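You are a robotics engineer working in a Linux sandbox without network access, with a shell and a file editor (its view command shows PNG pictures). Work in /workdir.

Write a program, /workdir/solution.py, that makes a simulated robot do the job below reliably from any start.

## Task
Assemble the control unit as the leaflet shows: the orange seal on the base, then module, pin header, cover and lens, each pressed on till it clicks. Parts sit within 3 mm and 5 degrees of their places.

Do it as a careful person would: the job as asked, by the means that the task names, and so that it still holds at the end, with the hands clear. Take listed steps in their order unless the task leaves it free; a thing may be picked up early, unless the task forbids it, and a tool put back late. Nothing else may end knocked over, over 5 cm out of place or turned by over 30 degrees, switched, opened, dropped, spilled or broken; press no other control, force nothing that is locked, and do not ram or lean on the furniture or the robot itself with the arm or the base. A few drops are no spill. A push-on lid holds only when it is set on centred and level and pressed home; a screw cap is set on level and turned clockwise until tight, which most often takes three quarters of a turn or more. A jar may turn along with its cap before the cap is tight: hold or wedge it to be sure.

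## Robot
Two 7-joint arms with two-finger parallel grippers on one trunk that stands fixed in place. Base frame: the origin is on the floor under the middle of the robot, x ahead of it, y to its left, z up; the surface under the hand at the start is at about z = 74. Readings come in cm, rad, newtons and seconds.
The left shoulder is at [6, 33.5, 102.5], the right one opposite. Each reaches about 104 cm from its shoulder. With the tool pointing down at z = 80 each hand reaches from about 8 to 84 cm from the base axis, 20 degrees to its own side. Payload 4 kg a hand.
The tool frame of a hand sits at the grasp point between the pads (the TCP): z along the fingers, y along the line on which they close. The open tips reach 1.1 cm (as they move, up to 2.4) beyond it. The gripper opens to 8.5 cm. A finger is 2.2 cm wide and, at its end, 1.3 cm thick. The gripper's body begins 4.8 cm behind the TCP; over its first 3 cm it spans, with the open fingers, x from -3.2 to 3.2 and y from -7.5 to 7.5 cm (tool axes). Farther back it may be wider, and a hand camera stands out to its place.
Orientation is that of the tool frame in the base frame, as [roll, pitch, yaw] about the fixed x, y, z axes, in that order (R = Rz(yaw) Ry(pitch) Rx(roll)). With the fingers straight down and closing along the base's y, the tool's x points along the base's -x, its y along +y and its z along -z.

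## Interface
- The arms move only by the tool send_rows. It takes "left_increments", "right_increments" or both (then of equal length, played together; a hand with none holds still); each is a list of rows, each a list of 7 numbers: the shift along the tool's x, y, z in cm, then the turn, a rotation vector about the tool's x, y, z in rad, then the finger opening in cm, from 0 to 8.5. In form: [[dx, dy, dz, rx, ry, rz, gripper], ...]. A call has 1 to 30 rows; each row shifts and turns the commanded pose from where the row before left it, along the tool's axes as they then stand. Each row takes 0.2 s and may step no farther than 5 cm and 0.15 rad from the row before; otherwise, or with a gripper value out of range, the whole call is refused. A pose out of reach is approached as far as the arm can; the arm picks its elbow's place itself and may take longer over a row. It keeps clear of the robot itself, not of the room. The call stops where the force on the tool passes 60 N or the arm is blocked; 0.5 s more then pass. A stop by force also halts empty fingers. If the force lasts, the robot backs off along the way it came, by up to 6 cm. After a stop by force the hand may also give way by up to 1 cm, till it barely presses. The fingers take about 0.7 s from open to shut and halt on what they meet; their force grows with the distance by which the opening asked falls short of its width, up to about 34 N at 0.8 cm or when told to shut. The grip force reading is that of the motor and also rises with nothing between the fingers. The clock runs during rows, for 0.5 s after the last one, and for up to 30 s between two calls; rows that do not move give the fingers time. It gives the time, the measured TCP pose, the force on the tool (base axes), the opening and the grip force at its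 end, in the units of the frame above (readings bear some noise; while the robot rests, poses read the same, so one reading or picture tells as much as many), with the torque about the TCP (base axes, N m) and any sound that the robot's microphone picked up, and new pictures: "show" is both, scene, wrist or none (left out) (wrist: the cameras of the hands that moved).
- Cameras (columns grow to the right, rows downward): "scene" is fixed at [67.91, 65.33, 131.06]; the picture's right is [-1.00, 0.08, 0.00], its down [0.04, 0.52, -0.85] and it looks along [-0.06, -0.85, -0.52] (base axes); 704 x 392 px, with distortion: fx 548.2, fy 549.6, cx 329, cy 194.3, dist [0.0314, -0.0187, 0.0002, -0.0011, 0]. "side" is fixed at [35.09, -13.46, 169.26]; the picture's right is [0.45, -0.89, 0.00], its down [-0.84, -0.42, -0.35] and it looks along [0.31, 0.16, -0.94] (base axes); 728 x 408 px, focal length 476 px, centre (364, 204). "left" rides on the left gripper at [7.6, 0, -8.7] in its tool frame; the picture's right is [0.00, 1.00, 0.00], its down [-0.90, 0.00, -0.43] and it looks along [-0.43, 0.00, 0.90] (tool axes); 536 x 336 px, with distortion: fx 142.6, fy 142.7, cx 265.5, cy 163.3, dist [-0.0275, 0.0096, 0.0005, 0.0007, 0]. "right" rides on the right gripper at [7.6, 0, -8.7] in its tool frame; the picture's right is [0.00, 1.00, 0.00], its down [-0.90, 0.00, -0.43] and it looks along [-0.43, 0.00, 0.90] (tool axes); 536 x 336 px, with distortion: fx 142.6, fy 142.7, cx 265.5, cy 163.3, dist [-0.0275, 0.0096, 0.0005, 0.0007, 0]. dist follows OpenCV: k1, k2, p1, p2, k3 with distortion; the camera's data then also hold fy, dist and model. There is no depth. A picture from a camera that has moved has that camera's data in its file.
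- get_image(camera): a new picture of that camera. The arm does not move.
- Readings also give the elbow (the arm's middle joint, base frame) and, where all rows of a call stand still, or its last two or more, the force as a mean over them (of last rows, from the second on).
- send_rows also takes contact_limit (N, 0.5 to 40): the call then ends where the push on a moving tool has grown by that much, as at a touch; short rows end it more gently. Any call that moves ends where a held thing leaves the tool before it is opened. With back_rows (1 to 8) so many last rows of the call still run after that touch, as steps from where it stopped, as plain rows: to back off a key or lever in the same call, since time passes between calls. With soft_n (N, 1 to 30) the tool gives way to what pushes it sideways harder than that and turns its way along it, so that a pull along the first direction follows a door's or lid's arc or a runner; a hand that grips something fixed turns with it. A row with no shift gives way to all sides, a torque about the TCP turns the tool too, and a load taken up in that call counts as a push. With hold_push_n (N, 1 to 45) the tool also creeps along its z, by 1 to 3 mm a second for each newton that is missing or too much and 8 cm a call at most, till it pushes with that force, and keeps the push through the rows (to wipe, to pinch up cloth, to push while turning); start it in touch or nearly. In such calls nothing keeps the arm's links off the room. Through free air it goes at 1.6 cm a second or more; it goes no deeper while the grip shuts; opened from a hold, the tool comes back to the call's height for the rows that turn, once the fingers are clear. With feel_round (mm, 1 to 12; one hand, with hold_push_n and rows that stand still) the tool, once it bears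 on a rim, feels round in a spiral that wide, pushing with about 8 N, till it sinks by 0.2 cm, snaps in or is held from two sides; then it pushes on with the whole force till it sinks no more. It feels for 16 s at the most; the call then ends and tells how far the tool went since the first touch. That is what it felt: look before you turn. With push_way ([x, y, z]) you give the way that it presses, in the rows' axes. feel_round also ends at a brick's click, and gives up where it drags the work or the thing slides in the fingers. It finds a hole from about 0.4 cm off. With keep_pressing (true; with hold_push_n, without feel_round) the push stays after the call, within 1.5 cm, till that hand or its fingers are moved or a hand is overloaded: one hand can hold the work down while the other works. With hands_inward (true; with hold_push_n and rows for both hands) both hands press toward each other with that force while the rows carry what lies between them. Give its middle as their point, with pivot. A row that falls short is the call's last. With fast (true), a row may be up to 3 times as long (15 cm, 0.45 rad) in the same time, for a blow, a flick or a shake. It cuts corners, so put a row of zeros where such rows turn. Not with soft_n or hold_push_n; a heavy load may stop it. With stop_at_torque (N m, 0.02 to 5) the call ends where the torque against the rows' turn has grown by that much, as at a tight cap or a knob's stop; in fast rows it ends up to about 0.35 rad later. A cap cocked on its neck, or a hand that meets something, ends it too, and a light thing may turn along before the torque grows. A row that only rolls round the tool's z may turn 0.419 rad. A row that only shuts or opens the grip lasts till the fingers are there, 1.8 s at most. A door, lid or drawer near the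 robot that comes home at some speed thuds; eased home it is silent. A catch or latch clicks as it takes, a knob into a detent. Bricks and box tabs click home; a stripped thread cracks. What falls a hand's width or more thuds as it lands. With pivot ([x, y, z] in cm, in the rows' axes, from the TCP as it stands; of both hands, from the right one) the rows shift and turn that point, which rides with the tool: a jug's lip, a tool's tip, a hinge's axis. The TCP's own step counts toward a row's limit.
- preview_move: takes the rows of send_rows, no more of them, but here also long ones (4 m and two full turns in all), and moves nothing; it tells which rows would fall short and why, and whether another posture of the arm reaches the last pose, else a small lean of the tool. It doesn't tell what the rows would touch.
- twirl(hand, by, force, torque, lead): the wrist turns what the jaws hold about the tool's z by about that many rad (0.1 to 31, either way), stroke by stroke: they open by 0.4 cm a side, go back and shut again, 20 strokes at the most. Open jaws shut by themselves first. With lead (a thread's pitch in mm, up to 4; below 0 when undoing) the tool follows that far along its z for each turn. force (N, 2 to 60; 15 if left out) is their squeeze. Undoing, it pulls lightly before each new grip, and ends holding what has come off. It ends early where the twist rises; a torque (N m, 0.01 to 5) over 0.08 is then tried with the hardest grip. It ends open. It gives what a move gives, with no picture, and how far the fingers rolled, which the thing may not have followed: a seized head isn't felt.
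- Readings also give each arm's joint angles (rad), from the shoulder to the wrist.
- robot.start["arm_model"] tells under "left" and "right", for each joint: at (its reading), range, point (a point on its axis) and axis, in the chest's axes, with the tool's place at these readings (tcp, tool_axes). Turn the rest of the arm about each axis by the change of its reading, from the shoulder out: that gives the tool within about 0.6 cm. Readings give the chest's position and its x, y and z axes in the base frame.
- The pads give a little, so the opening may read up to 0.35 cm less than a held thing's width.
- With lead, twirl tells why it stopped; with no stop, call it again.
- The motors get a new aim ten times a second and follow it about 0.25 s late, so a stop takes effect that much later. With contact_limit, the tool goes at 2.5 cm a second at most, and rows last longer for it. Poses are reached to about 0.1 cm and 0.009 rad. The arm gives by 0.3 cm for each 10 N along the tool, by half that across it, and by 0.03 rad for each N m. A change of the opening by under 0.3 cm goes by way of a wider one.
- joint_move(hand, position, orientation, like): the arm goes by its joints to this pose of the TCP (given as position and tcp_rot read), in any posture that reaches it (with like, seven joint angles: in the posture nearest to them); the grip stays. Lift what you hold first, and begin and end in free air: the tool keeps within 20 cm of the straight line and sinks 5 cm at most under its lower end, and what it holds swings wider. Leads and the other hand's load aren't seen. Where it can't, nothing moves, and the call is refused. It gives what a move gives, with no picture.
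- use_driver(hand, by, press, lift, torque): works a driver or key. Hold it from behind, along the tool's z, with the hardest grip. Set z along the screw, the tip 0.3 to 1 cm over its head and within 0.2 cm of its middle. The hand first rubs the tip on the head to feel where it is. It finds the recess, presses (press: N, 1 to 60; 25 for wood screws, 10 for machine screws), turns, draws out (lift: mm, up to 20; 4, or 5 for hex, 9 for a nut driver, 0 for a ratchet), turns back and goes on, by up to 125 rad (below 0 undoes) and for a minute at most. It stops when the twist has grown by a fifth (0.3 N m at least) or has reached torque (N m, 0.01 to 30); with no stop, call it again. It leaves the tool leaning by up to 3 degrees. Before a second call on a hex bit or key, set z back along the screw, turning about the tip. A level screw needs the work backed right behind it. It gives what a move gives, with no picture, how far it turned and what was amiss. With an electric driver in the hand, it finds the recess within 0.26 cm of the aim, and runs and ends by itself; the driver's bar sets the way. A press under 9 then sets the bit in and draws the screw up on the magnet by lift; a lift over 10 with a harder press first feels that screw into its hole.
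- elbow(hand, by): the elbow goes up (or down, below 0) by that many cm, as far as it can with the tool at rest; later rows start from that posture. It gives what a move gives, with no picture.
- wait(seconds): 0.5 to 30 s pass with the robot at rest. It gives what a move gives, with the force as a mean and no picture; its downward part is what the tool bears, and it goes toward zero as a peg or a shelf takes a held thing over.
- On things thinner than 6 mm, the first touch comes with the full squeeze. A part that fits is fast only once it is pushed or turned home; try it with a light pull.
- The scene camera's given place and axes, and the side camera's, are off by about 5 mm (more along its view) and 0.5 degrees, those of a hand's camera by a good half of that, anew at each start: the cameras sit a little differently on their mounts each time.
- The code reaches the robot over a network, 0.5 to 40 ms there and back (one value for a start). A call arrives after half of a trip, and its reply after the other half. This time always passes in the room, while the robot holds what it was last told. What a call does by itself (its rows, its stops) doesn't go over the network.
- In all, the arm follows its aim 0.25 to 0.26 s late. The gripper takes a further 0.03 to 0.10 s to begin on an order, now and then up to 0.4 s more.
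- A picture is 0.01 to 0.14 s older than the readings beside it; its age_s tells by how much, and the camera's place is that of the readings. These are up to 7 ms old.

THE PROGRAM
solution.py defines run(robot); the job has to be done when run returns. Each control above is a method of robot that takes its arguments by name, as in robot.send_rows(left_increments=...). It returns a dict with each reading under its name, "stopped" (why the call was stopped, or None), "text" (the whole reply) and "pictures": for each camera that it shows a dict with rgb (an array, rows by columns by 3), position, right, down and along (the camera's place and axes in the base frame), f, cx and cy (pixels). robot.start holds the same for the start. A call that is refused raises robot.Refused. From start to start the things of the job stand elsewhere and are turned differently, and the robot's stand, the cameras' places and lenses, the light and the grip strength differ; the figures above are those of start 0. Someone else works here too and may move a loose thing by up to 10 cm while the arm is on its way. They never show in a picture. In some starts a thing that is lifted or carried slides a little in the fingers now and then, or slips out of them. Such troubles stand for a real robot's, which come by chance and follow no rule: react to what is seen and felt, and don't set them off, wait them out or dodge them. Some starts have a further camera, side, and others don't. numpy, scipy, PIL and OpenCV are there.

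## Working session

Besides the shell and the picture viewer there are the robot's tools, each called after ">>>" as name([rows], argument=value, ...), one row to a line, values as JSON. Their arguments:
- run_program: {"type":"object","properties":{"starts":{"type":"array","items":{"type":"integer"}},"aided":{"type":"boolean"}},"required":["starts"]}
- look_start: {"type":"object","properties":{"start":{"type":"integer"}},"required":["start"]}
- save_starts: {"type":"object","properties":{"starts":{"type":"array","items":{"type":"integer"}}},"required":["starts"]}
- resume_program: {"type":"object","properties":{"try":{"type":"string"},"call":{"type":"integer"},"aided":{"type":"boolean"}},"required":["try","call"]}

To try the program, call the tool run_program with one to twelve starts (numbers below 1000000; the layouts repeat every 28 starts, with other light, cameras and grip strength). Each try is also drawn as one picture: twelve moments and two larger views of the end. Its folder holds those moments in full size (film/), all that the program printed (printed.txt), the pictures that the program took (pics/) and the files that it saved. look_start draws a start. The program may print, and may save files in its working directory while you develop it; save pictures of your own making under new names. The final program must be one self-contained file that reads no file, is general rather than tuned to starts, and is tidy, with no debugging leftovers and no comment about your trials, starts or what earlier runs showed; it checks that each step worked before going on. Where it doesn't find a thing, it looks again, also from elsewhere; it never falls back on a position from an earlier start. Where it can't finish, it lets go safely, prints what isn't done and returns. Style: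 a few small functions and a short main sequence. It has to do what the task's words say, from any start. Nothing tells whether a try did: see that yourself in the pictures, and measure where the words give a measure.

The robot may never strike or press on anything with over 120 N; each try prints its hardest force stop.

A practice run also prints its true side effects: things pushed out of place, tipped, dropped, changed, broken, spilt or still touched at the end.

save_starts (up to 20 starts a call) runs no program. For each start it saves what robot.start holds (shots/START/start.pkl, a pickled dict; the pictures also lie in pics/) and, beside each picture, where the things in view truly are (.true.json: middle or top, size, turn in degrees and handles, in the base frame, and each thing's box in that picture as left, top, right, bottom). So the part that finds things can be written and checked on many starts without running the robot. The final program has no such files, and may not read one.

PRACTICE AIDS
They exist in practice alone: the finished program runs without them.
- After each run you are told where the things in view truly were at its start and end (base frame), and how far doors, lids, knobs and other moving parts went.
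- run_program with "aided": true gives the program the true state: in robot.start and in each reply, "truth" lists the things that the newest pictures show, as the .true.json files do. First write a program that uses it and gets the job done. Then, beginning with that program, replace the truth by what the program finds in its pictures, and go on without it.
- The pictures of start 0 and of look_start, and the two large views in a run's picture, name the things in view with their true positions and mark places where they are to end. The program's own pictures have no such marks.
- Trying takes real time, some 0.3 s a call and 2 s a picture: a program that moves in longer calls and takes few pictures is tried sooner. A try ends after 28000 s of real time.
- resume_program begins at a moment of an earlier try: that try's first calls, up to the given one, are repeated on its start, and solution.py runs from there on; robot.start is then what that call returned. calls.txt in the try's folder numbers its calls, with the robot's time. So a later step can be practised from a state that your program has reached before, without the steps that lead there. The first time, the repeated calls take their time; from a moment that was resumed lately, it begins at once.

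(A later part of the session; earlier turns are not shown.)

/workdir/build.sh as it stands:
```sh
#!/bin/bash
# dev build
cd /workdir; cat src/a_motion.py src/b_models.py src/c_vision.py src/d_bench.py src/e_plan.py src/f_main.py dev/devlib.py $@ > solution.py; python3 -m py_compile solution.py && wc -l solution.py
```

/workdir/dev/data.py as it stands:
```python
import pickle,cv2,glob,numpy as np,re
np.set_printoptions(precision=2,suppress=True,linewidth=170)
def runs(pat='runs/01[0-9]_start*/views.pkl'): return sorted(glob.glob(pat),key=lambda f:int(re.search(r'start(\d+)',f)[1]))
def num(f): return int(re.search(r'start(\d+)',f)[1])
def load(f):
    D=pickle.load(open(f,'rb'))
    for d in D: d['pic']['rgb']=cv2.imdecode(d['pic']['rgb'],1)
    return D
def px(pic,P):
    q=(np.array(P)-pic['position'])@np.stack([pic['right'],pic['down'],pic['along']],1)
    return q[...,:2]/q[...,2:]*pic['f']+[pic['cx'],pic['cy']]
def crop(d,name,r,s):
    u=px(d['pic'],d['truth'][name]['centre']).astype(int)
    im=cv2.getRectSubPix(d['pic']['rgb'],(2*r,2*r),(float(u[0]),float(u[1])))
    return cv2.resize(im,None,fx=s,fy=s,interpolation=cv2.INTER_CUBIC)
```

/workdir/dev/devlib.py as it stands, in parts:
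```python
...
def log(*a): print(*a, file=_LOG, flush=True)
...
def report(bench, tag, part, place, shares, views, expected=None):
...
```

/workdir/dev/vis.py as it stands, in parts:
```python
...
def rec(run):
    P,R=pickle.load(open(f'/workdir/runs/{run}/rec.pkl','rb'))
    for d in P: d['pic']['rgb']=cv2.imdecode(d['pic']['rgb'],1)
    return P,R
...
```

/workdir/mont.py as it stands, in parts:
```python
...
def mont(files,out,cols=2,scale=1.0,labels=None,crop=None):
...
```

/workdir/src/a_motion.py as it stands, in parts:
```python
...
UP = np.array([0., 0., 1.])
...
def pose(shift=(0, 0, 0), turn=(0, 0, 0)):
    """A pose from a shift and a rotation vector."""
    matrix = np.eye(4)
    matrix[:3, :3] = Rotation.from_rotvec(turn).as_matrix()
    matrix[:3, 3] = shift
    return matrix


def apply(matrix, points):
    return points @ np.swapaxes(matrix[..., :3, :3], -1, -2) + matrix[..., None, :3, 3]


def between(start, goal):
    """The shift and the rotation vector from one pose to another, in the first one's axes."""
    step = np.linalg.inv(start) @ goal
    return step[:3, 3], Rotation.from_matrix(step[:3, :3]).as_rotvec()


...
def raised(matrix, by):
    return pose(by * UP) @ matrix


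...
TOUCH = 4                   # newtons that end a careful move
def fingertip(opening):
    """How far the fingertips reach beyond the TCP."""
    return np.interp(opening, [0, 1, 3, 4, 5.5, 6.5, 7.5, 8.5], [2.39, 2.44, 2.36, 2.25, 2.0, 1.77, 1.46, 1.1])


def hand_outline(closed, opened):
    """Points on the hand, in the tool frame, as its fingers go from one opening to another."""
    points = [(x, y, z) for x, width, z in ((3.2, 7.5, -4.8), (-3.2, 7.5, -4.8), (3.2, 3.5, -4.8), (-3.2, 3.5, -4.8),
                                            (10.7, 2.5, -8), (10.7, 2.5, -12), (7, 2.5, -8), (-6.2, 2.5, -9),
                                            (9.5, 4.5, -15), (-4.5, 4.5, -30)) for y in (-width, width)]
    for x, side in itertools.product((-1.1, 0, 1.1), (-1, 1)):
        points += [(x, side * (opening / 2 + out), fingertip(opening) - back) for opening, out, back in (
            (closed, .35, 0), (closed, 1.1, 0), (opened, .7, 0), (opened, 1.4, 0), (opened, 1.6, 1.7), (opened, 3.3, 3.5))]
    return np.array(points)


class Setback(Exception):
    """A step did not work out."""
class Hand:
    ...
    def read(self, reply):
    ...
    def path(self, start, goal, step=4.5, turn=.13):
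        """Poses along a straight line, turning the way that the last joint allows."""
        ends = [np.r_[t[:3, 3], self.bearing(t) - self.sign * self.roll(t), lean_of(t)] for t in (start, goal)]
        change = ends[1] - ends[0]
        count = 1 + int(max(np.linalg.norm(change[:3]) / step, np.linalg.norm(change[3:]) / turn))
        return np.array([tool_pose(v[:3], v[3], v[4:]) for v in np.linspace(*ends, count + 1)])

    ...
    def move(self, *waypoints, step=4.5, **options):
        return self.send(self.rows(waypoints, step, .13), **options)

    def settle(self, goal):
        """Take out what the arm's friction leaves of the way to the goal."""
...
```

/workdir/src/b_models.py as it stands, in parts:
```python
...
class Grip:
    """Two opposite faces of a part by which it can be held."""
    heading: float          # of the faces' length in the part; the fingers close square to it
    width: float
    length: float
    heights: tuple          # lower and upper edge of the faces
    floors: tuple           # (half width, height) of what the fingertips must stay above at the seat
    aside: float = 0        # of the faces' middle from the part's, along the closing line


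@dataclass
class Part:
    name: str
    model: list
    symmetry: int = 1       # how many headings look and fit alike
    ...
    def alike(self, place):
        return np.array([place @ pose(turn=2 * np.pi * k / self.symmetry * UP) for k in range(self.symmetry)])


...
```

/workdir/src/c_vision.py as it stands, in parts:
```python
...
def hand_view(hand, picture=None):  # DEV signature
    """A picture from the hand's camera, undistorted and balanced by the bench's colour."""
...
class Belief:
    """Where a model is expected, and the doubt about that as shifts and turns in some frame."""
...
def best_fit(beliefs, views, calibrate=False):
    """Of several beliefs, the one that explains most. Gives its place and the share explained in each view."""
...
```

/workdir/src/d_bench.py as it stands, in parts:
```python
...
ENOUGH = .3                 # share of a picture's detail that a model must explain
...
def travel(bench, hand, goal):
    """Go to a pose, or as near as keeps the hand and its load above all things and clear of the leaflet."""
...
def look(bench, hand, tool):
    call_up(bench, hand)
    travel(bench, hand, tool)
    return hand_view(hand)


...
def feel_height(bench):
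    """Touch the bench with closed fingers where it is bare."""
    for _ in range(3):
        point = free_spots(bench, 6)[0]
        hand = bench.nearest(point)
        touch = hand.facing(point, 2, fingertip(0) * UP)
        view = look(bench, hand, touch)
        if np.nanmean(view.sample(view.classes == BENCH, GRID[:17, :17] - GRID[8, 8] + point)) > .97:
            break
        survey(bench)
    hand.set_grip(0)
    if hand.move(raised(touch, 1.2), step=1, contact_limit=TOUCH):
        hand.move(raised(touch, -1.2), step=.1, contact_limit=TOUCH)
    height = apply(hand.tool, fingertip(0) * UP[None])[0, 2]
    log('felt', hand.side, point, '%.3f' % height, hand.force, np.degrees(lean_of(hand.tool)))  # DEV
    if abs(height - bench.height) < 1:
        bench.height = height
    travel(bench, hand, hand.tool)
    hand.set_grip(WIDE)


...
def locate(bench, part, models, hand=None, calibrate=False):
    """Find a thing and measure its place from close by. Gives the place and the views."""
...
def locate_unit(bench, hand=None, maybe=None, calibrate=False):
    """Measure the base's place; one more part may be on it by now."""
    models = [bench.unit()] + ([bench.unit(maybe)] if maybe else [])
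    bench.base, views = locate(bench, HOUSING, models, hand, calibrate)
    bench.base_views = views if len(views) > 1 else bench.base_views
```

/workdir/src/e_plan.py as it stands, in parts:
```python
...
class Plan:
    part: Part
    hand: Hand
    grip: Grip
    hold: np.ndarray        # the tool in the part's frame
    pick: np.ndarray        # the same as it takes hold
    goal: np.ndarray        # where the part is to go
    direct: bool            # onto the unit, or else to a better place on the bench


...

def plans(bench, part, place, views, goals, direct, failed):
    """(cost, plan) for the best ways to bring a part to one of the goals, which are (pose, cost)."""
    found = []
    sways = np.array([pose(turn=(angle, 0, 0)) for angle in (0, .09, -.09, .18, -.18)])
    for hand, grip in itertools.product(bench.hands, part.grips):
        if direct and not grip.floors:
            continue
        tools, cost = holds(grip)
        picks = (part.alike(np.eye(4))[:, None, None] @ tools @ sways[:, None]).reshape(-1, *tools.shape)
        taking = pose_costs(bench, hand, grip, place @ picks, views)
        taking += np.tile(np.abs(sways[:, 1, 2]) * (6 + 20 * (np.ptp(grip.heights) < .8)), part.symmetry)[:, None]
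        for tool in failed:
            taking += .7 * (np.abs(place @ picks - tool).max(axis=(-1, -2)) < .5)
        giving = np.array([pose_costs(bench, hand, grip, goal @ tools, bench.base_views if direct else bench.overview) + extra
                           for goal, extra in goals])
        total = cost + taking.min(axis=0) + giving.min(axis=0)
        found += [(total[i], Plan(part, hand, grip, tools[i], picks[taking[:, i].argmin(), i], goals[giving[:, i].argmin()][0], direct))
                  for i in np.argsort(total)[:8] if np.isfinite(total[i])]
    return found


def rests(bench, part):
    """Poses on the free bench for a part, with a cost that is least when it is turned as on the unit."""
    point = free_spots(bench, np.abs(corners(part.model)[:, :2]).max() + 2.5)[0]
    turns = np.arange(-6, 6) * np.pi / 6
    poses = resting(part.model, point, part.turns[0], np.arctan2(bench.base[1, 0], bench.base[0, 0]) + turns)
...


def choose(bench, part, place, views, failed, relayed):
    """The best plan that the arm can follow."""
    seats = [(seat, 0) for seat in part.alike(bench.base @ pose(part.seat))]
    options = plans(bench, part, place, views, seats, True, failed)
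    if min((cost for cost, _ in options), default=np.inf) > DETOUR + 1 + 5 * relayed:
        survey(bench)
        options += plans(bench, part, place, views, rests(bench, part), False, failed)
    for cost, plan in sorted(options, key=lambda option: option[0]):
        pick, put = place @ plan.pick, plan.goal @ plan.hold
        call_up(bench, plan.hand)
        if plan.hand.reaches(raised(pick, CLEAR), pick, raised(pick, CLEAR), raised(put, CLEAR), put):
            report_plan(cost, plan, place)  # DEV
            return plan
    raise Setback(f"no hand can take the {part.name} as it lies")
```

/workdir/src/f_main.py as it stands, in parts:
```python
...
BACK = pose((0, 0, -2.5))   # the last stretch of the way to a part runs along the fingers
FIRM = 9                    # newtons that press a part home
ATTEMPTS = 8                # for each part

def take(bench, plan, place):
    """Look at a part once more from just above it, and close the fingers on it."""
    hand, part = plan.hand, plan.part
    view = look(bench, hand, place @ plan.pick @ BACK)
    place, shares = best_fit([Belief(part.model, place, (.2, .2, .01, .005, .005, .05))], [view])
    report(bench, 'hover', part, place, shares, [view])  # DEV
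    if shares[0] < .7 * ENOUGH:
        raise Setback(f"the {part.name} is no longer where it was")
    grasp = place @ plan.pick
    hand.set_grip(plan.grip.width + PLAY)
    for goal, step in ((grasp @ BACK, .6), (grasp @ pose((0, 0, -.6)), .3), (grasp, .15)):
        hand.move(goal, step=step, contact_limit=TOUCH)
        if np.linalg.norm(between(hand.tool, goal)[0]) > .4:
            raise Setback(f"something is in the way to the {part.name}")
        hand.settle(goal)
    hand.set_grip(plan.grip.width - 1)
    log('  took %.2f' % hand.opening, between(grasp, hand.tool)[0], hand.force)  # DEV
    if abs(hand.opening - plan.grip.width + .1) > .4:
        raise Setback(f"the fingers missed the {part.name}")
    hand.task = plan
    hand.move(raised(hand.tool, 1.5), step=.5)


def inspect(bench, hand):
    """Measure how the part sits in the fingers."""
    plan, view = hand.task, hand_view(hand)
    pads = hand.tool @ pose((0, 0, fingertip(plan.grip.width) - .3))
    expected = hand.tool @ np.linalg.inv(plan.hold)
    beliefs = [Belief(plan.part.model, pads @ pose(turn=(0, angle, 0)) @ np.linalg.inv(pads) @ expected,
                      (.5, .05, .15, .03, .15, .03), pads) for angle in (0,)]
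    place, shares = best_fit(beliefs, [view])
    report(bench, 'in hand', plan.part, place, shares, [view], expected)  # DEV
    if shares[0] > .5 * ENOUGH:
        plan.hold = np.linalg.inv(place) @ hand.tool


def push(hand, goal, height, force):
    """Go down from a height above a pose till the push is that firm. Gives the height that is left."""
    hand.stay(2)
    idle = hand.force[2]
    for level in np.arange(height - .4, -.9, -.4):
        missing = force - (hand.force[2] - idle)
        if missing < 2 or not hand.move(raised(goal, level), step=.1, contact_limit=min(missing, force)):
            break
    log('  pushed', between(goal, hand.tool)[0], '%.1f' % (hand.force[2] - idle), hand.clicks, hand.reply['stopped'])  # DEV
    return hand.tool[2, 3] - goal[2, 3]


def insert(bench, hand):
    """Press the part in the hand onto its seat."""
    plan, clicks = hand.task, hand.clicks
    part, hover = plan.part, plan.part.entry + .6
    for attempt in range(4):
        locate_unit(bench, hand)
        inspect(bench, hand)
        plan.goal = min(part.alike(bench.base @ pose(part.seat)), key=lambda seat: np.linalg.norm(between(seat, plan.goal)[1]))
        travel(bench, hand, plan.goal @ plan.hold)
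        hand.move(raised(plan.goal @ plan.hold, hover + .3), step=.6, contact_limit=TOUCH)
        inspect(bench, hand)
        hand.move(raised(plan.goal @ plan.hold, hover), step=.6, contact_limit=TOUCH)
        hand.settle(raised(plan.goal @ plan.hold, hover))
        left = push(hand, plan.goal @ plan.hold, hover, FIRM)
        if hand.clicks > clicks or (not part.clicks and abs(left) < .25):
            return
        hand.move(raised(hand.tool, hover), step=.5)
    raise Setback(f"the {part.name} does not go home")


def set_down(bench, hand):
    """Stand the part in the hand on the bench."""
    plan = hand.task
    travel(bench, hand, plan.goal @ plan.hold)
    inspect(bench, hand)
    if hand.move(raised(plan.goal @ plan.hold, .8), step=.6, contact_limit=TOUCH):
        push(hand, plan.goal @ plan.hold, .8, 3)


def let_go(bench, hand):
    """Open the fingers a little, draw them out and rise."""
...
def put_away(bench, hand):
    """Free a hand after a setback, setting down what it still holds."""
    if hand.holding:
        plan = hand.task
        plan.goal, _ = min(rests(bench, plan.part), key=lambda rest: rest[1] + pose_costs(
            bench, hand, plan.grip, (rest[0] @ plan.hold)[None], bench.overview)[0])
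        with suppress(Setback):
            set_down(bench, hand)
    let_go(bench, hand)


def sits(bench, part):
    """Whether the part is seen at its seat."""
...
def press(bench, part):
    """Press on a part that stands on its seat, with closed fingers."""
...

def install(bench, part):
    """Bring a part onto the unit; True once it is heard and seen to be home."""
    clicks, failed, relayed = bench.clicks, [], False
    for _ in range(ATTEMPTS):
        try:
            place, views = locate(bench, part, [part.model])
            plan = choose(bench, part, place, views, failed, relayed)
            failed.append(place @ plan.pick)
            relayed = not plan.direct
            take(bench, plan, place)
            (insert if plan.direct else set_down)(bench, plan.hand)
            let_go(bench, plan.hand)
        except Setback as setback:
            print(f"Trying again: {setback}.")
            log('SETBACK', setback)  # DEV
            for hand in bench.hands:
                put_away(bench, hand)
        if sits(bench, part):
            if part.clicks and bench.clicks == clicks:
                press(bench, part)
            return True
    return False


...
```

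View /workdir/start0/pics/000_scene.png

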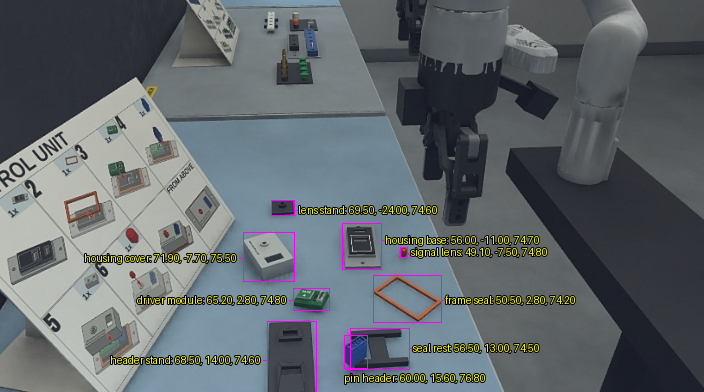

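```bash
cd /workdir && cat dev/x1.py dev/vis.py mont.py; ls runs | tail -30; cut -c1-220 runs/014_start9/log.txt | head -70
```

```text
@wrapped
def run(robot):
    bench = Bench(robot); start(bench, robot)
    for hand in bench.hands: hand.move(hand.home)
    survey(bench); feel_height(bench)
    for hand in bench.hands: locate_unit(bench, hand, calibrate=True)
    part = PARTS[0]; rng = np.random.default_rng(int(abs(robot.start['left_position'][0]) * 100))
    hand = None
    for i in range(14):
      try:
        if hand is None or not hand.task:
            place, views = locate(bench, part, [part.model])
            plan = choose(bench, part, place, views, [], False); hand = plan.hand; take(bench, plan, place)
            locate_unit(bench, hand); inspect(bench, hand)
        elif i % 3 == 0: locate_unit(bench, hand)
        plan.goal = min(part.alike(bench.base @ pose(part.seat)), key=lambda seat: np.linalg.norm(between(seat, plan.goal)[1]))
        x, y, a = rng.uniform(-1, 1, 3) * (.12, .12, 1.2)
        goal = plan.goal @ pose((x, y, 0), np.radians(a) * UP) @ plan.hold
        if hand.tool[2, 3] > goal[2, 3] + 3: travel(bench, hand, goal)
        hand.move(raised(goal, 1.5), step=.6); hand.settle(raised(goal, 1.5))
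        mode = ('spiral', 'spiral low')[i % 2]
        n = 28; r = np.linspace(.42, 0, n); ang = np.arange(n) * np.pi / 4
        z = np.linspace(.8, .65, n) if mode == 'spiral' else np.linspace(.8, .35, n)
        hand.move(raised(goal, .8), step=.2)
        ok = hand.move(*[pose((r[k] * np.cos(ang[k]), r[k] * np.sin(ang[k]), z[k])) @ goal for k in range(n)])
        f = hand.force.copy(); mid = between(goal, hand.tool)[0]
        hand.move(hand.tool @ pose((0, 0, 1.1)), step=.1, contact_limit=TOUCH)
        d = between(plan.goal, hand.tool @ np.linalg.inv(plan.hold))
        log('TRIAL', mode, np.array([x, y, a]), 'after spiral', mid, f, 'at', d[0], np.degrees(d[1]).round(1), 'OK' if d[0][2] < .2 else 'RIDES')
        hand.move(raised(hand.tool, 1.5), step=.4)
      except Setback as e:
        log('SETBACK', e)
        for h in bench.hands: put_away(bench, h)
import sys;sys.path.insert(0,'/workdir/dev');sys.path.insert(0,'/workdir')
from data import *
from mont import mont
import time
for _f in ('a_motion','b_models','c_vision'): exec(compile(open(f'/workdir/src/{_f}.py').read(),_f,'exec'))
NAMES={'base':'housing base','seal':'frame seal','module':'driver module','header':'pin header','cover':'housing cover','lens':'signal lens'}
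HALF={'base':.74,'seal':.2,'module':.9,'header':1.77,'cover':1.48,'lens':.85}
class FH:
    def __init__(s): s.mount=np.eye(4);s.grip=WIDE
def views(f):
    D=load(f);H={'left':FH(),'right':FH()}
    for d in D:
        h=H[d['side']];h.tool=d['tool'];d['view']=hand_view(h,d['pic'])
    return D,H
def true_pose(n,t):
    T=pose(t['centre'],np.radians(t['yaw'])*UP)
    if n=='module' and t['tilt']==8: T=T@pose(turn=(0,-np.radians(8),0))
    T=T@pose((0,0,-HALF[n]))
    if t['tilt']==0: T[2,3]=t['foot_top_z'][0]
    return T
def show(patch,place,s=4):
    im=cv2.resize(patch.view.rgb[patch.box].clip(0,255).astype(np.uint8),None,fx=s,fy=s,interpolation=cv2.INTER_CUBIC);o=im.copy()
    faces,_=patch.draw(place,2)
    for i in faces:
        for c in patch.model[i][3]:
            if np.ptp(c[:,2])==0: cv2.polylines(o,[np.int32(((patch.view.project(apply(place,c))-patch.low+.5)*s-.5)*16)],True,(255,255,0),1,cv2.LINE_AA,4)
    return np.vstack([im,o])

FLAT=[2,2,.005,.001,.001,.3]
def calib(D,H):
    out={}
    for side in H:
        ds=[d for d in D if d['tag']=='housing base' and d['side']==side]
        t=ds[-1]['truth']['housing base'];ds=[d for d in ds if d['truth']['housing base']['centre']==t['centre']]
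        T=true_pose('base',t)
        if len(ds)<3 or max(np.linalg.norm(d['tool'][:2,3]-T[:2,3]) for d in ds)>12 or np.ptp([np.degrees(d['q'][6]) for d in ds])<100: H[side].ok=False;continue
        H[side].ok=True
        P,c=refine(MODELS['base'],[d['view'] for d in ds],T,FLAT,True,(3,2,1.3,1,1,1,1))
        out[side]=(P,T,c,ds)
    return out

TURNS=dict(base=[(0,0,0)],seal=[(0,0,0)],module=[(0,-.14,0)],header=[(0,0,0),(0,np.pi/2,0),(np.pi/2,0,0)],cover=[(0,0,0)],lens=[(0,0,0),(0,np.pi/2,0)])

def rec(run):
    P,R=pickle.load(open(f'/workdir/runs/{run}/rec.pkl','rb'))
    for d in P: d['pic']['rgb']=cv2.imdecode(d['pic']['rgb'],1)
    return P,R
def rviews(P,r,mount=None):
    h=FH();h.mount=r['mount'] if mount is None else mount;h.balance=np.ones(3);vs=[]
    for d in P[r['last']+1-r['n']:r['last']+1]:
        h.tool=d['tool'];h.grip=d['grip'];vs.append(hand_view(h,d['pic']))
    return vs
import sys
from PIL import Image, ImageDraw
def mont(files,out,cols=2,scale=1.0,labels=None,crop=None):
    ims=[Image.open(f).convert('RGB') if isinstance(f,str) else Image.fromarray(f) for f in files]
    if crop: ims=[i.crop(crop) for i in ims]
    ims=[i.resize((int(i.width*scale),int(i.height*scale)),Image.LANCZOS) for i in ims]
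    w=max(i.width for i in ims);h=max(i.height for i in ims)
    rows=(len(ims)+cols-1)//cols
    M=Image.new('RGB',(w*cols,h*rows))
    for k,i in enumerate(ims):
        if labels: ImageDraw.Draw(i).text((3,3),str(labels[k]),fill=(255,255,0))
        M.paste(i,((k%cols)*w,(k//cols)*h))
    M.save(out)
005_start0
006_start0
007_start20
008_start7
009_start7
010_start13
010_start23
011_start0
011_start1
011_start12
011_start15
011_start19
011_start2
011_start24
011_start3
011_start4
011_start5
011_start8
011_start9
012_start7
013_start0
013_start20
013_start25
013_start6
014_start0
014_start1
014_start20
014_start25
014_start6
014_start9
    > right 55s [62.65 -0.71 76.4 ] stopped in row 15 (right hand): touch
felt right [62.75 -0.75 74.  ] 74.010 [-0.8  0.3  0.3] [0.13 0.12 0.  ]
locate  base   l #9 at [52.98 10.57 74.76] yaw -59 tilt 0.0 share [0.8  0.81 0.74] | err [0.08 0.07 0.05] yaw 0 true tilt 0
locate  base   r #12 at [53.01 10.47 74.76] yaw -58 tilt 0.0 share [0.61 0.67 0.71] | err [ 0.11 -0.03  0.05] yaw 1 true tilt 0
locate  seal   l #15 at [53.16 24.88 74.25] yaw 99 tilt 0.3 share [0.94 0.92 0.92] | err [0.06 0.08 0.05] yaw 0 true tilt 0
PLAN seal cost 0.00 left width 5.8 hold [0.   0.   1.99] lean 0/0 roll 1.2/0.6 direct True  [137s real]
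hover   seal   l #16 at [53.16 24.87 74.21] yaw 99 tilt 0.0 share [0.96] | err [0.06 0.07 0.01] yaw 0 true tilt 0
    > left 147s [53.31 24.87 76.45] stopped in row 4 (left hand): touch
SETBACK something is in the way to the seal
locate  seal   l #19 at [53.14 24.88 74.26] yaw 99 tilt 0.3 share [0.95 0.93 0.92] | err [0.04 0.08 0.06] yaw 0 true tilt 0
PLAN seal cost 0.00 left width 5.8 hold [0.   0.   1.99] lean 0/0 roll 1.2/0.6 direct True  [169s real]
hover   seal   l #20 at [53.16 24.92 74.21] yaw 99 tilt 0.1 share [0.95] | err [0.06 0.12 0.01] yaw 0 true tilt 0
    > left 180s [53.16 24.81 76.17] stopped in row 4 (left hand): touch
    > left 181s [53.18 24.8  76.18] stopped in row 1 (left hand): touch
  took 4.83 [ 0.19 -0.09 -0.5 ] [ 0.4 -0.8  5.4]
SETBACK the fingers missed the seal
locate  seal   l #23 at [53.13 24.88 74.27] yaw 99 tilt 0.4 share [0.94 0.92 0.92] | err [0.03 0.08 0.07] yaw 0 true tilt 0
PLAN seal cost 0.00 left width 5.8 hold [0.   0.   1.99] lean 0/0 roll 1.2/0.6 direct True  [203s real]
hover   seal   l #24 at [53.14 24.92 74.21] yaw 99 tilt 0.1 share [0.95] | err [0.04 0.12 0.01] yaw 0 true tilt 0
  took 5.76 [-0.02 -0.02  0.01] [-0.1 -0.1  0.6]
locate  base   l #25 at [52.95 10.57 74.76] yaw -59 tilt 0.0 share [0.69] | err [0.05 0.07 0.05] yaw 0 true tilt 0
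in hand seal   l #26 at [49.43 16.54 81.99] yaw -59 tilt 0.5 share [0.78] | err [ 0.03  0.14 -0.01] yaw 0 true tilt 1 | vs expected [0.06 0.05 0.03] [-0.5  0.6  0.1]
    > left 244s [52.89 10.64 76.5 ] stopped in row 9 (left hand): touch
TRIAL spiral [ 0.04  0.04 -0.2 ] after spiral [-0.02 -0.12 -0.66] [-0.3  0.6  0.5] at [-0.    0.05  0.07] [-0.2 -0.2 -0.2] OK
locate  base   l #27 at [53.02 10.56 74.76] yaw -59 tilt 0.0 share [0.68] | err [0.02 0.06 0.05] yaw -0 true tilt 0
    > left 265s [53.09 10.55 76.47] stopped in row 6 (left hand): touch
TRIAL spiral low [-0.01  0.07  0.93] after spiral [ 0.05 -0.12 -0.17] [-0.7  0.2 -0.5] at [0.12 0.12 0.04] [-0.1  0.1  1.2] OK
    > left 279s [53.03 10.75 76.48] stopped in row 8 (left hand): touch
TRIAL spiral [-0.05  0.09  1.04] after spiral [-0.   -0.1  -0.65] [-0.1  1.   0. ] at [-0.08  0.18  0.05] [-0.1  0.1  1.2] OK
    > left 290s [52.85 10.59 76.47] stopped in row 6 (left hand): touch
TRIAL spiral low [-0.01 -0.07 -1.19] after spiral [-0.   -0.02 -0.29] [-0.6 -0.4 -0.2] at [-0.04 -0.06  0.04] [-0.1  0.2 -1.4] OK
locate  base   l #28 at [53.02 10.62 74.76] yaw -61 tilt 0.0 share [0.69] | err [0.02 0.12 0.05] yaw 0 true tilt 0
    > left 298s [53.13 10.67 81.39] stopped in row 2 (left hand): the held thing left the tool
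SETBACK the seal has slipped out of the fingers
    moved frame seal [49.4, 16.5, 82.1] -> [53.2, 10.5, 75.2] -61.0 6
locate  seal   l #31 at [53.22 10.58 75.13] yaw 119 tilt 6.5 share [0.75 0.73 0.77] | err [ 0.02  0.08 -0.07] yaw 0 true tilt 6
PLAN seal cost 0.66 left width 5.8 hold [-2.13  0.    1.99] lean 6/0 roll 0.6/0.6 direct True  [313s real]
hover   seal   l #32 at [53.22 10.68 75.13] yaw 119 tilt 6.4 share [0.75] | err [ 0.02  0.18 -0.07] yaw 0 true tilt 6
  took 5.79 [ 0.04  0.03 -0.01] [ 0.3 -0.7  0.5]
locate  base   l #33 at [53.11 10.68 74.76] yaw -60 tilt 0.0 share [0.81] | err [0.01 0.08 0.05] yaw -0 true tilt 0
in hand seal   l #34 at [48.63 18.68 82.03] yaw 121 tilt 4.8 share [0.69] | err [ 0.03  0.18 -0.07] yaw -0 true tilt 6 | vs expected [ 0.03 -0.1   0.09] [-4.8 -0.3  0.5]
    > left 357s [54.13  8.57 76.72] stopped in row 4 (left hand): touch
TRIAL spiral low [-0.12  0.11 -0.24] after spiral [ 0.01  0.04 -0.32] [0.2 0.4 0. ] at [-0.19  0.19  0.32] [ 0.1  0.2 -0.3] RIDES
    > left 368s [54.2   8.85 76.7 ] stopped in row 8 (left hand): touch
TRIAL spiral [ 0.03  0.04 -0.41] after spiral [ 0.    0.03 -0.71] [ 0.2 -0.7  0.1] at [ 0.02 -0.04  0.31] [-0.2  0.1 -0.8] RIDES
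locate  base   l #35 at [53.12 10.63 74.76] yaw -61 tilt 0.0 share [0.82] | err [0.02 0.13 0.05] yaw -0 true tilt 0
    > left 389s [54.23  9.05 76.73] stopped in row 4 (left hand): touch
TRIAL spiral low [ 0.1  -0.1   0.06] after spiral [-0.06 -0.1  -0.4 ] [-0.1 -0.5 -0.1] at [ 0.23 -0.18  0.35] [ 0.1 -0.2 -0.4] RIDES
    > left 404s [54.04  8.66 76.72] stopped in row 7 (left hand): touch
TRIAL spiral [-0.01  0.07 -0.51] after spiral [-0.05  0.08 -0.63] [ 0.7 -0.4  0.5] at [-0.02  0.16  0.34] [ 0.2 -0.2 -0.8] RIDES
    > left 416s [54.38  8.7  76.73] stopped in row 4 (left hand): touch
TRIAL spiral low [-0.07 -0.11 -1.15] after spiral [ 0.05 -0.15 -0.33] [-0.7 -0.2  1.1] at [-0.15 -0.18  0.35] [ 0.2 -0.2 -1.3] RIDES
locate  base   l #36 at [53.38 10.62 74.76] yaw -63 tilt 0.0 share [0.84] | err [-0.02  0.12  0.05] yaw 0 true tilt 0
    > left 438s [54.48  8.68 76.74] stopped in row 7 (left hand): touch
TRIAL spiral [-0.02 -0.1  -0.27] after spiral [ 0.05 -0.   -0.76] [ 0.6  0.5 -0.2] at [-0.08 -0.05  0.35] [ 0.1 -0.  -0.1] RIDES
    > left 452s [54.56  8.67 76.69] stopped in row 5 (left hand): touch
TRIAL spiral low [-0.1  -0.05  1.1 ] after spiral [-0.01 -0.01 -0.46] [-0.8  1.   0.3] at [-0.13 -0.07  0.3 ] [-0.   0.1  1.4] RIDES
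END real 464s cpu 35s sim 453s pictures 37
```

```bash
cd /workdir && cut -c1-200 runs/014_start25/log.txt | head -20; cat > /tmp/a.py <<'E'
import sys;sys.path.insert(0,'/workdir/dev')
from vis import *
ims=[]
for run,ks in (('014_start9',(15,16,20)),('014_start25',(15,16,17))):
    P,R=rec(run)
    for k in ks: ims.append(P[k]['pic']['rgb'])
    print({n:(t['centre'],t['yaw'],t['tilt']) for n,t in P[16]['truth'].items()})
mont(ims,'pics/m.png',3)
E
python3 /tmp/a.py; ls runs/014_start9; grep -n "" runs/014_start9/calls.txt | sed -n 60,110p | cut -c1-160
```

```text
    > left 59s [63.61  0.48 76.38] stopped in row 17 (left hand): touch
felt left [63.75  0.5  74.  ] 73.990 [ 0.3 -0.5  0.7] [-0.07 -0.05  0.  ]
locate  base   l #9 at [56.01 -8.71 74.74] yaw -84 tilt 0.1 share [0.8  0.76 0.78] | err [-0.09  0.09  0.03] yaw -0 true tilt 0
locate  base   r #12 at [56.14 -8.71 74.74] yaw -84 tilt 0.0 share [0.82 0.81 0.81] | err [0.04 0.09 0.03] yaw -0 true tilt 0
locate  seal   l #15 at [65.78 11.56 74.25] yaw 87 tilt 0.2 share [0.93 0.93 0.94] | err [-0.12  0.06  0.05] yaw 0 true tilt 0
PLAN seal cost 0.00 left width 5.8 hold [0.   0.   1.99] lean 0/0 roll 1.3/0.8 direct True  [141s real]
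hover   seal   l #16 at [65.79 11.59 74.19] yaw 87 tilt 0.2 share [0.93] | err [-0.11  0.09 -0.01] yaw -0 true tilt 0
  took 4.79 [-0.04 -0.14 -0.51] [1.3 0.3 5. ]
SETBACK the fingers missed the seal
locate  seal   l #19 at [65.52 11.55 74.25] yaw 87 tilt 0.2 share [0.92 0.93 0.94] | err [-0.08  0.05  0.05] yaw 0 true tilt 0
PLAN seal cost 0.00 left width 5.8 hold [0.   0.   1.99] lean 0/0 roll 1.3/0.8 direct True  [177s real]
hover   seal   l #20 at [65.54 11.58 74.19] yaw 87 tilt 0.3 share [0.95] | err [-0.06  0.08 -0.01] yaw 0 true tilt 0
  took 5.77 [ 0. -0.  0.] [-0.6 -0.3  0. ]
locate  base   l #21 at [56.01 -8.68 74.74] yaw -84 tilt 0.0 share [0.67] | err [-0.09  0.12  0.03] yaw -0 true tilt 0
in hand seal   l #22 at [55.34 -1.72 82.1 ] yaw -84 tilt 0.8 share [0.74] | err [-0.16  0.18 -0.1 ] yaw 1 true tilt 0 | vs expected [-0.04 -0.11  0.04] [ 0.2  0.8 -0. ]
    > left 214s [56.21 -8.66 76.48] stopped in row 8 (left hand): touch
TRIAL spiral low [ 0.01  0.03 -0.38] after spiral [ 0.06 -0.02 -0.34] [-1.5 -0.8 -0.3] at [0.01 0.08 0.08] [-0.2 -0.4 -0.5] OK
    > left 228s [55.98 -8.55 76.95] stopped in row 6 (left hand): touch
TRIAL spiral [-0.09 -0.05  1.08] after spiral [ 0.07  0.06 -0.63] [-0.1  0.1 -0.8] at [-0.13 -0.13  0.55] [ 0.2 -0.2  1. ] RIDES
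locate  base   l #23 at [56.   -8.51 74.74] yaw -83 tilt 0.1 share [0.68] | err [-0.    0.09  0.03] yaw -0 true tilt 0
{'housing base': ([52.9, 10.5, 74.7], -59.0, 0), 'frame seal': ([53.1, 24.8, 74.2], -81.0, 0), 'driver module': ([64.6, 7.3, 74.8], 107.0, 8), 'pin header': ([73.0, 40.8, 75.8], 112.0, 0), 'housing cover': ([77.9, 1.8, 75.5], 17.0, 0), 'signal lens': ([56.7, -3.8, 74.8], -3.0, 0), 'seal rest': ([61.5, 28.0, 74.5], -90.0, 0), 'header stand': ([73.5, 29.0, 74.6], -90.0, 0), 'lens stand': ([74.5, -9.0, 74.6], -90.0, 0), 'control unit leaflet': ([99.3, 18.1, 87.3], -85.0, 0)}
{'housing base': ([56.1, -8.8, 74.7], -84.0, 0), 'frame seal': ([65.9, 11.5, 74.2], 87.0, 0), 'driver module': ([62.6, 35.5, 74.8], -158.0, 8), 'pin header': ([58.3, 5.7, 75.8], -64.0, 0), 'housing cover': ([63.8, -23.4, 75.5], 96.0, 0), 'signal lens': ([74.6, 8.4, 74.8], -176.0, 0), 'seal rest': ([61.5, 23.0, 74.5], -90.0, 0), 'lens stand': ([74.5, -14.0, 74.6], -90.0, 0), 'header stand': ([73.5, 24.0, 74.6], -90.0, 0), 'control unit leaflet': ([95.7, -1.9, 87.3], -95.0, 0)}
calls.txt
film
film.png
log.txt
pics
printed.txt
rec.pkl
solution.py
60:60 126.9 s get_image
61:61 129.4 s preview_move
62:62 134.1 s send_rows
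63:63 134.8 s send_rows
64:64 134.8 s get_image
65:65 136.6 s send_rows
66:66 138.1 s send_rows
67:67 138.8 s send_rows
68:68 139.5 s send_rows
69:69 140.2 s send_rows
70:70 140.9 s send_rows
71:71 141.6 s send_rows
72:72 143.6 s send_rows
73:73 144.3 s send_rows
74:74 145.0 s send_rows
75:75 145.7 s send_rows
76:76 147.0 s send_rows
77:77 148.6 s send_rows
78:78 149.5 s send_rows
79:79 151.0 s send_rows
80:80 153.7 s send_rows
81:81 154.4 s send_rows
82:82 154.4 s get_image
83:83 158.2 s send_rows
84:84 158.9 s send_rows
85:85 158.9 s get_image
86:86 162.8 s send_rows
87:87 163.5 s send_rows
88:88 163.5 s get_image
89:89 165.5 s preview_move
90:90 170.2 s send_rows
91:91 170.9 s send_rows
92:92 170.9 s get_image
93:93 172.7 s send_rows
94:94 174.0 s send_rows
95:95 174.7 s send_rows
96:96 176.6 s send_rows
97:97 177.3 s send_rows
98:98 178.1 s send_rows
99:99 178.8 s send_rows
100:100 180.4 s send_rows
101:101 181.4 s send_rows
102:102 183.1 s send_rows
103:103 184.6 s send_rows
104:104 185.6 s send_rows
105:105 187.3 s send_rows
106:106 190.0 s send_rows
107:107 190.7 s send_rows
108:108 190.7 s get_image
109:109 194.5 s send_rows
110:110 195.2 s send_rows
```

View /workdir/pics/m.png

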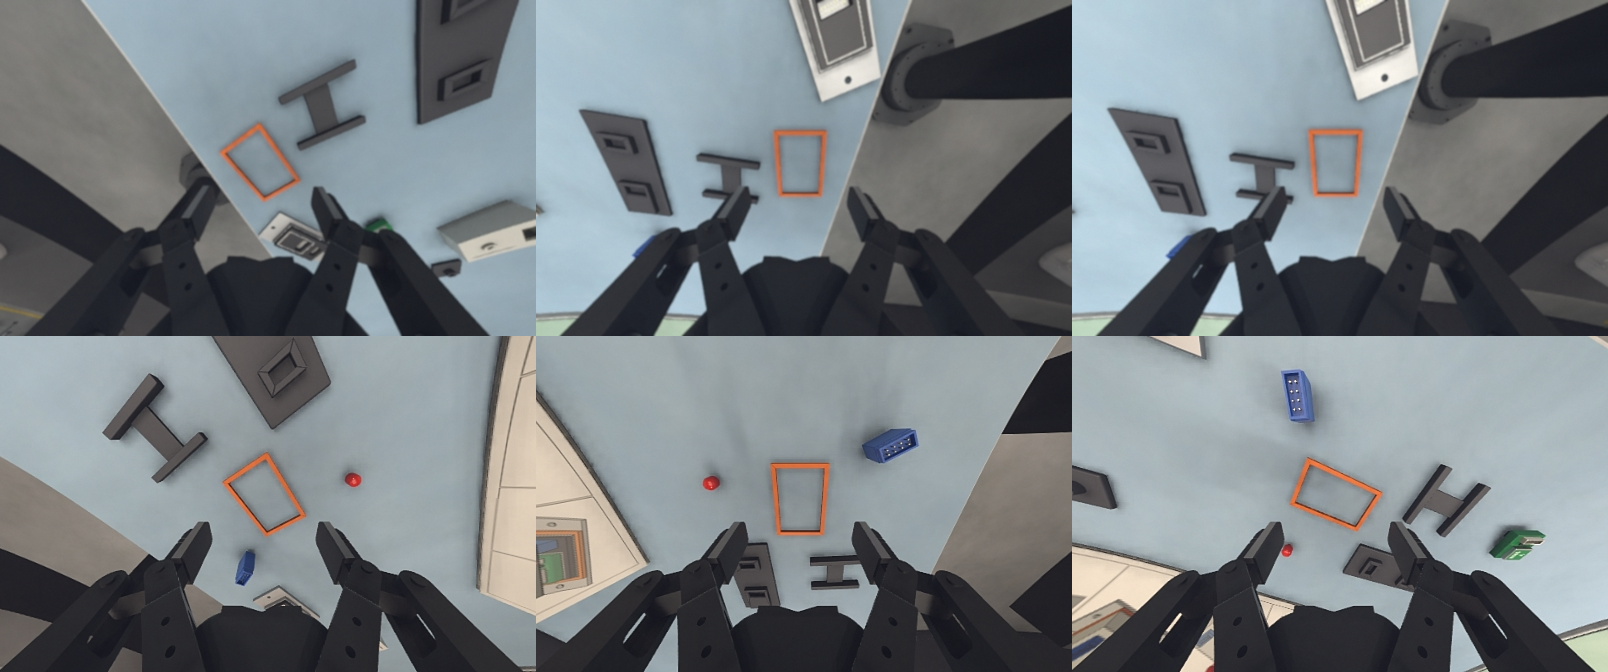

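```bash
cd /workdir && mkdir -p old/w4 && cp src/*.py old/w4/ && python3 - <<'E'
import re
def sub(f,a,b):
    s=open(f).read(); assert s.count(a)==1,(f,a,s.count(a)); open(f,'w').write(s.replace(a,b))
sub('src/a_motion.py',"itertools.product((-1.1, 0, 1.1), (-1, 1))","itertools.product(np.linspace(-1.1, 1.1, 5), (-1, 1))")
sub('src/d_bench.py',"height = apply(hand.tool, fingertip(0) * UP[None])[0, 2]","height = apply(hand.tool, hand_outline(0, 0))[:, 2].min()")
s=open('src/f_main.py').read()
a=s.index('def inspect(');b=s.index('def push(')
s=s[:a]+'''def inspect(bench, hand):
    """See how the part sits in the fingers, in case it has slid."""
    plan, view = hand.task, hand_view(hand)
    pads = hand.tool @ pose((0, 0, fingertip(plan.grip.width) - .3))
    expected = hand.tool @ np.linalg.inv(plan.hold)
    rocking = .03 if plan.grip.thin else .002
    place, shares = best_fit([Belief(plan.part.model, expected, (.5, .01, .2, rocking, .15, .002), pads)], [view])
    report(bench, 'in hand', plan.part, place, shares, [view], expected)  # DEV
    shift, turn = between(expected, place)
    if shares[0] > .5 * ENOUGH and max(np.linalg.norm(shift[:2]) / .15, abs(shift[2]) / .3, np.linalg.norm(turn) / .04) > 1:
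        plan.hold = np.linalg.inv(place) @ hand.tool


'''+s[b:]
a=s.index('def insert(');b=s.index('def set_down(')
s=s[:a]+'''def circle_down(hand, goal):
    """Come down in a narrowing spiral, so that the seal slips over the collar of the base."""
    turns = np.linspace(0, 1, 28)
    offsets = np.c_[.42 * (1 - turns) * np.cos(21 * turns), .42 * (1 - turns) * np.sin(21 * turns), .8 - .45 * turns]
    hand.move(raised(goal, .8), step=.2, contact_limit=TOUCH)
    hand.move(*[pose(offset) @ goal for offset in offsets], contact_limit=2 * FIRM)


def insert(bench, hand):
    """Press the part in the hand onto its seat."""
    plan, clicks = hand.task, hand.clicks
    part, hover = plan.part, plan.part.entry + .6
    for _ in range(3):
        locate_unit(bench, hand)
        inspect(bench, hand)
        plan.goal = min(part.alike(bench.base @ pose(part.seat)), key=lambda seat: np.linalg.norm(between(seat, plan.goal)[1]))
        travel(bench, hand, plan.goal @ plan.hold)
        hand.move(raised(plan.goal @ plan.hold, hover + .3), step=.6, contact_limit=TOUCH)
        inspect(bench, hand)
        goal = plan.goal @ plan.hold
        hand.move(raised(goal, hover), step=.6, contact_limit=TOUCH)
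        hand.settle(raised(goal, hover))
        if part.clicks:
            push(hand, goal, hover, FIRM)
            if hand.clicks > clicks:
                return
        else:
            circle_down(hand, goal)
            if push(hand, goal, .5, TOUCH) < .25:
                return
        hand.move(raised(hand.tool, hover), step=.5)
    raise Setback(f"the {part.name} does not go home")


'''+s[b:]
a=s.index('def install(');b=s.index('def run(')
s=s[:a]+'''def bring(bench, part, tried):
    """Take a part and press it onto the unit, or set it down where it can be taken better."""
    place, views = locate(bench, part, [part.model])
    plan = choose(bench, part, place, views, tried)
    tried.append(plan)
    take(bench, plan, place)
    (insert if plan.direct else set_down)(bench, plan.hand)
    let_go(bench, plan.hand)


def install(bench, part):
    """Bring a part onto the unit; True once it is heard or seen to be home."""
    clicks, tried = bench.clicks, []
    for _ in range(ATTEMPTS):
        try:
            bring(bench, part, tried)
        except Setback as setback:
            print(f"Trying again: {setback}.")
            log('SETBACK', setback)  # DEV
            for hand in bench.hands:
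                put_away(bench, hand)
        if part.clicks and bench.clicks > clicks:
            return True
        with suppress(Setback):
            if sits(bench, part):
                if part.clicks:
                    press(bench, part)
                return True
    return False


'''+s[b:]
s=s.replace('''        with suppress(Setback):
            set_down(bench, hand)
    let_go(bench, hand)
''','''        with suppress(Setback):
            set_down(bench, hand)
    with suppress(Setback):
        let_go(bench, hand)
''')
open('src/f_main.py','w').write(s)
sub('src/b_models.py','''    aside: float = 0        # of the faces' middle from the part's, along the closing line
''','''    aside: float = 0        # of the faces' middle from the part's, along the closing line

    @property
    def thin(self):
        """Whether the faces are too low for the pads to square the part up."""
        return np.ptp(self.heights) < .8
''')
f='src/e_plan.py'
sub(f,"(6 + 20 * (np.ptp(grip.heights) < .8))","(26 if grip.thin else 6)")
sub(f,"def plans(bench, part, place, views, goals, direct, failed):","def plans(bench, part, place, views, goals, direct, tried):")
sub(f,'''        for tool in failed:
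            taking += .7 * (np.abs(place @ picks - tool).max(axis=(-1, -2)) < .5)
''','''        for plan in tried:
            taking += .5 * (np.abs(place @ picks - plan.place @ plan.pick).max(axis=(-1, -2)) < .5)
''')
sub(f,'''        found += [(total[i], Plan(part, hand, grip, tools[i], picks[taking[:, i].argmin(), i], goals[giving[:, i].argmin()][0], direct))
                  for i in np.argsort(total)[:8] if np.isfinite(total[i])]''','''        found += [(total[i], Plan(part, hand, grip, place, picks[taking[:, i].argmin(), i], tools[i],
                                  goals[giving[:, i].argmin()][0], direct))
                  for i in np.argsort(total)[:8] if np.isfinite(total[i])]''')
sub(f,'''    hold: np.ndarray        # the tool in the part's frame
    pick: np.ndarray        # the same as it takes hold
''','''    place: np.ndarray       # where the part lies
    pick: np.ndarray        # the tool in the part's frame as it takes hold
    hold: np.ndarray        # the same once the part is in the fingers
''')
sub(f,"def choose(bench, part, place, views, failed, relayed):","def choose(bench, part, place, views, tried):")
sub(f,'''    options = plans(bench, part, place, views, seats, True, failed)
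''','''    options = plans(bench, part, place, views, seats, True, tried)
    relayed = bool(tried) and not tried[-1].direct
''')
sub(f,"rests(bench, part), False, failed)","rests(bench, part), False, tried)")
f='src/f_main.py'
sub(f,'''def take(bench, plan, place):''','''def take(bench, plan):''')
sub(f,'''    view = look(bench, hand, place @ plan.pick @ BACK)
    place, shares = best_fit([Belief(part.model, place, (.2''','''    view = look(bench, hand, plan.place @ plan.pick @ BACK)
    place, shares = best_fit([Belief(part.model, plan.place, (.2''')
sub(f,"    take(bench, plan, place)\n","    take(bench, plan)\n")
E
./build.sh; python3 tab.py 2>/dev/null | head -40
```

```text
1160 solution.py
== 0 ['scene', 'right', 'left', 'side'] [51.61, 17.08, 101.66] [46.14, -28.73, 104.59] [0.02, -0.01, 102.48]
   housing base   [56.0, -11.0, 74.7] [12.4, 5.9, 1.5] -93.0 0 [74.0, 75.5] {}
   frame seal     [50.5, 2.8, 74.2] [8.8, 5.8, 0.4] 130.0 0 [74.0, 74.4] {}
   driver module  [65.2, 2.8, 74.8] [4.6, 3.2, 1.8] 156.0 8 [73.6, 76.1] {}
   pin header     [60.0, 15.6, 76.8] [1.4, 2.8, 3.6] 126.0 0 [75.0, 78.6] {}
   housing cover  [71.9, -7.7, 75.5] [8.5, 5.5, 3.0] 113.0 0 [74.0, 77.0] {}
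   signal lens    [49.1, -7.5, 74.8] [1.3, 1.3, 1.7] -137.0 0 [74.0, 75.7] {}
   seal rest      [56.5, 13.0, 74.5] [6.0, 7.2, 1.0] -90.0 0 [74.0, 75.0] {}
   header stand   [68.5, 14.0, 74.6] [14.0, 6.0, 1.2] -90.0 0 [74.0, 75.2] {}
   lens stand     [69.5, -24.0, 74.6] [4.4, 4.4, 1.3] -90.0 0 [74.0, 75.3] {}
== 1 ['scene', 'right', 'left', 'side'] [52.02, 15.65, 104.02] [49.16, -23.2, 104.03] [-0.02, -0.02, 102.47]
   housing base   [56.8, -9.0, 74.7] [12.4, 5.9, 1.5] -112.0 0 [74.0, 75.5] {}
   frame seal     [59.3, 22.5, 74.9] [8.8, 5.8, 0.4] -87.0 9 [74.0, 75.9] {}
   driver module  [63.3, 4.7, 74.8] [4.6, 3.2, 1.8] -54.0 8 [73.6, 76.1] {}
   pin header     [73.2, 2.5, 75.8] [1.4, 2.8, 3.6] -35.0 0 [74.0, 77.5] {}
   housing cover  [48.2, 7.1, 75.5] [8.5, 5.5, 3.0] -139.0 0 [74.0, 77.0] {}
   signal lens    [68.4, -5.3, 74.8] [1.3, 1.3, 1.7] 40.0 0 [74.0, 75.7] {}
   seal rest      [55.7, 24.7, 74.5] [6.0, 7.2, 1.0] -96.0 0 [74.0, 75.0] {}
   header stand   [68.5, 24.0, 74.6] [14.0, 6.0, 1.2] -90.0 0 [74.0, 75.2] {}
   lens stand     [69.5, -14.0, 74.6] [4.4, 4.4, 1.3] -90.0 0 [74.0, 75.3] {}
== 2 ['scene', 'right', 'left', 'side'] [48.11, 25.28, 100.15] [48.21, -25.17, 104.27] [0.01, -0.0, 102.48]
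   housing base   [48.8, 6.2, 74.7] [12.4, 5.9, 1.5] 42.0 0 [74.0, 75.5] {}
   frame seal     [67.8, 26.2, 74.5] [8.8, 5.8, 0.4] 86.0 5 [74.0, 75.1] {}
   driver module  [65.3, 16.2, 75.0] [4.6, 3.2, 1.8] -89.0 3 [74.0, 76.0] {}
   pin header     [53.9, -9.1, 75.8] [1.4, 2.8, 3.6] -119.0 0 [74.0, 77.5] {}
   housing cover  [67.6, -30.9, 75.5] [8.5, 5.5, 3.0] 52.0 0 [74.0, 77.0] {}
   signal lens    [66.3, -12.0, 74.8] [1.3, 1.3, 1.7] -106.0 0 [74.0, 75.7] {}
   seal rest      [51.5, 18.0, 74.5] [6.0, 7.2, 1.0] -90.0 0 [74.0, 75.0] {}
   header stand   [62.1, 24.3, 74.6] [14.0, 6.0, 1.2] -81.0 0 [74.0, 75.2] {}
   lens stand     [64.5, -19.0, 74.6] [4.4, 4.4, 1.3] -90.0 0 [74.0, 75.3] {}
== 3 ['scene', 'right', 'left', 'side'] [53.38, 10.09, 98.35] [48.78, -39.39, 99.5] [-0.0, -0.01, 102.49]
   housing base   [45.8, -23.9, 74.7] [12.4, 5.9, 1.5] 1.0 0 [74.0, 75.5] {}
   frame seal     [49.8, 25.7, 74.2] [8.8, 5.8, 0.4] 60.0 0 [74.0, 74.4] {}
   driver module  [49.0, 2.2, 74.8] [4.6, 3.2, 1.8] -27.0 8 [73.6, 76.1] {}
   pin header     [50.4, -4.5, 75.8] [1.4, 2.8, 3.6] -6.0 0 [74.0, 77.5] {}
   housing cover  [57.8, -11.3, 75.5] [8.5, 5.5, 3.0] 158.0 0 [74.0, 77.0] {}
   signal lens    [69.7, -25.7, 74.8] [1.3, 1.3, 1.7] 97.0 0 [74.0, 75.7] {}
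   seal rest      [51.5, 13.0, 74.5] [6.0, 7.2, 1.0] -90.0 0 [74.0, 75.0] {}
   header stand   [63.5, 14.0, 74.6] [14.0, 6.0, 1.2] -90.0 0 [74.0, 75.2] {}
   lens stand     [64.5, -24.0, 74.6] [4.4, 4.4, 1.3] -90.0 0 [74.0, 75.3] {}
```

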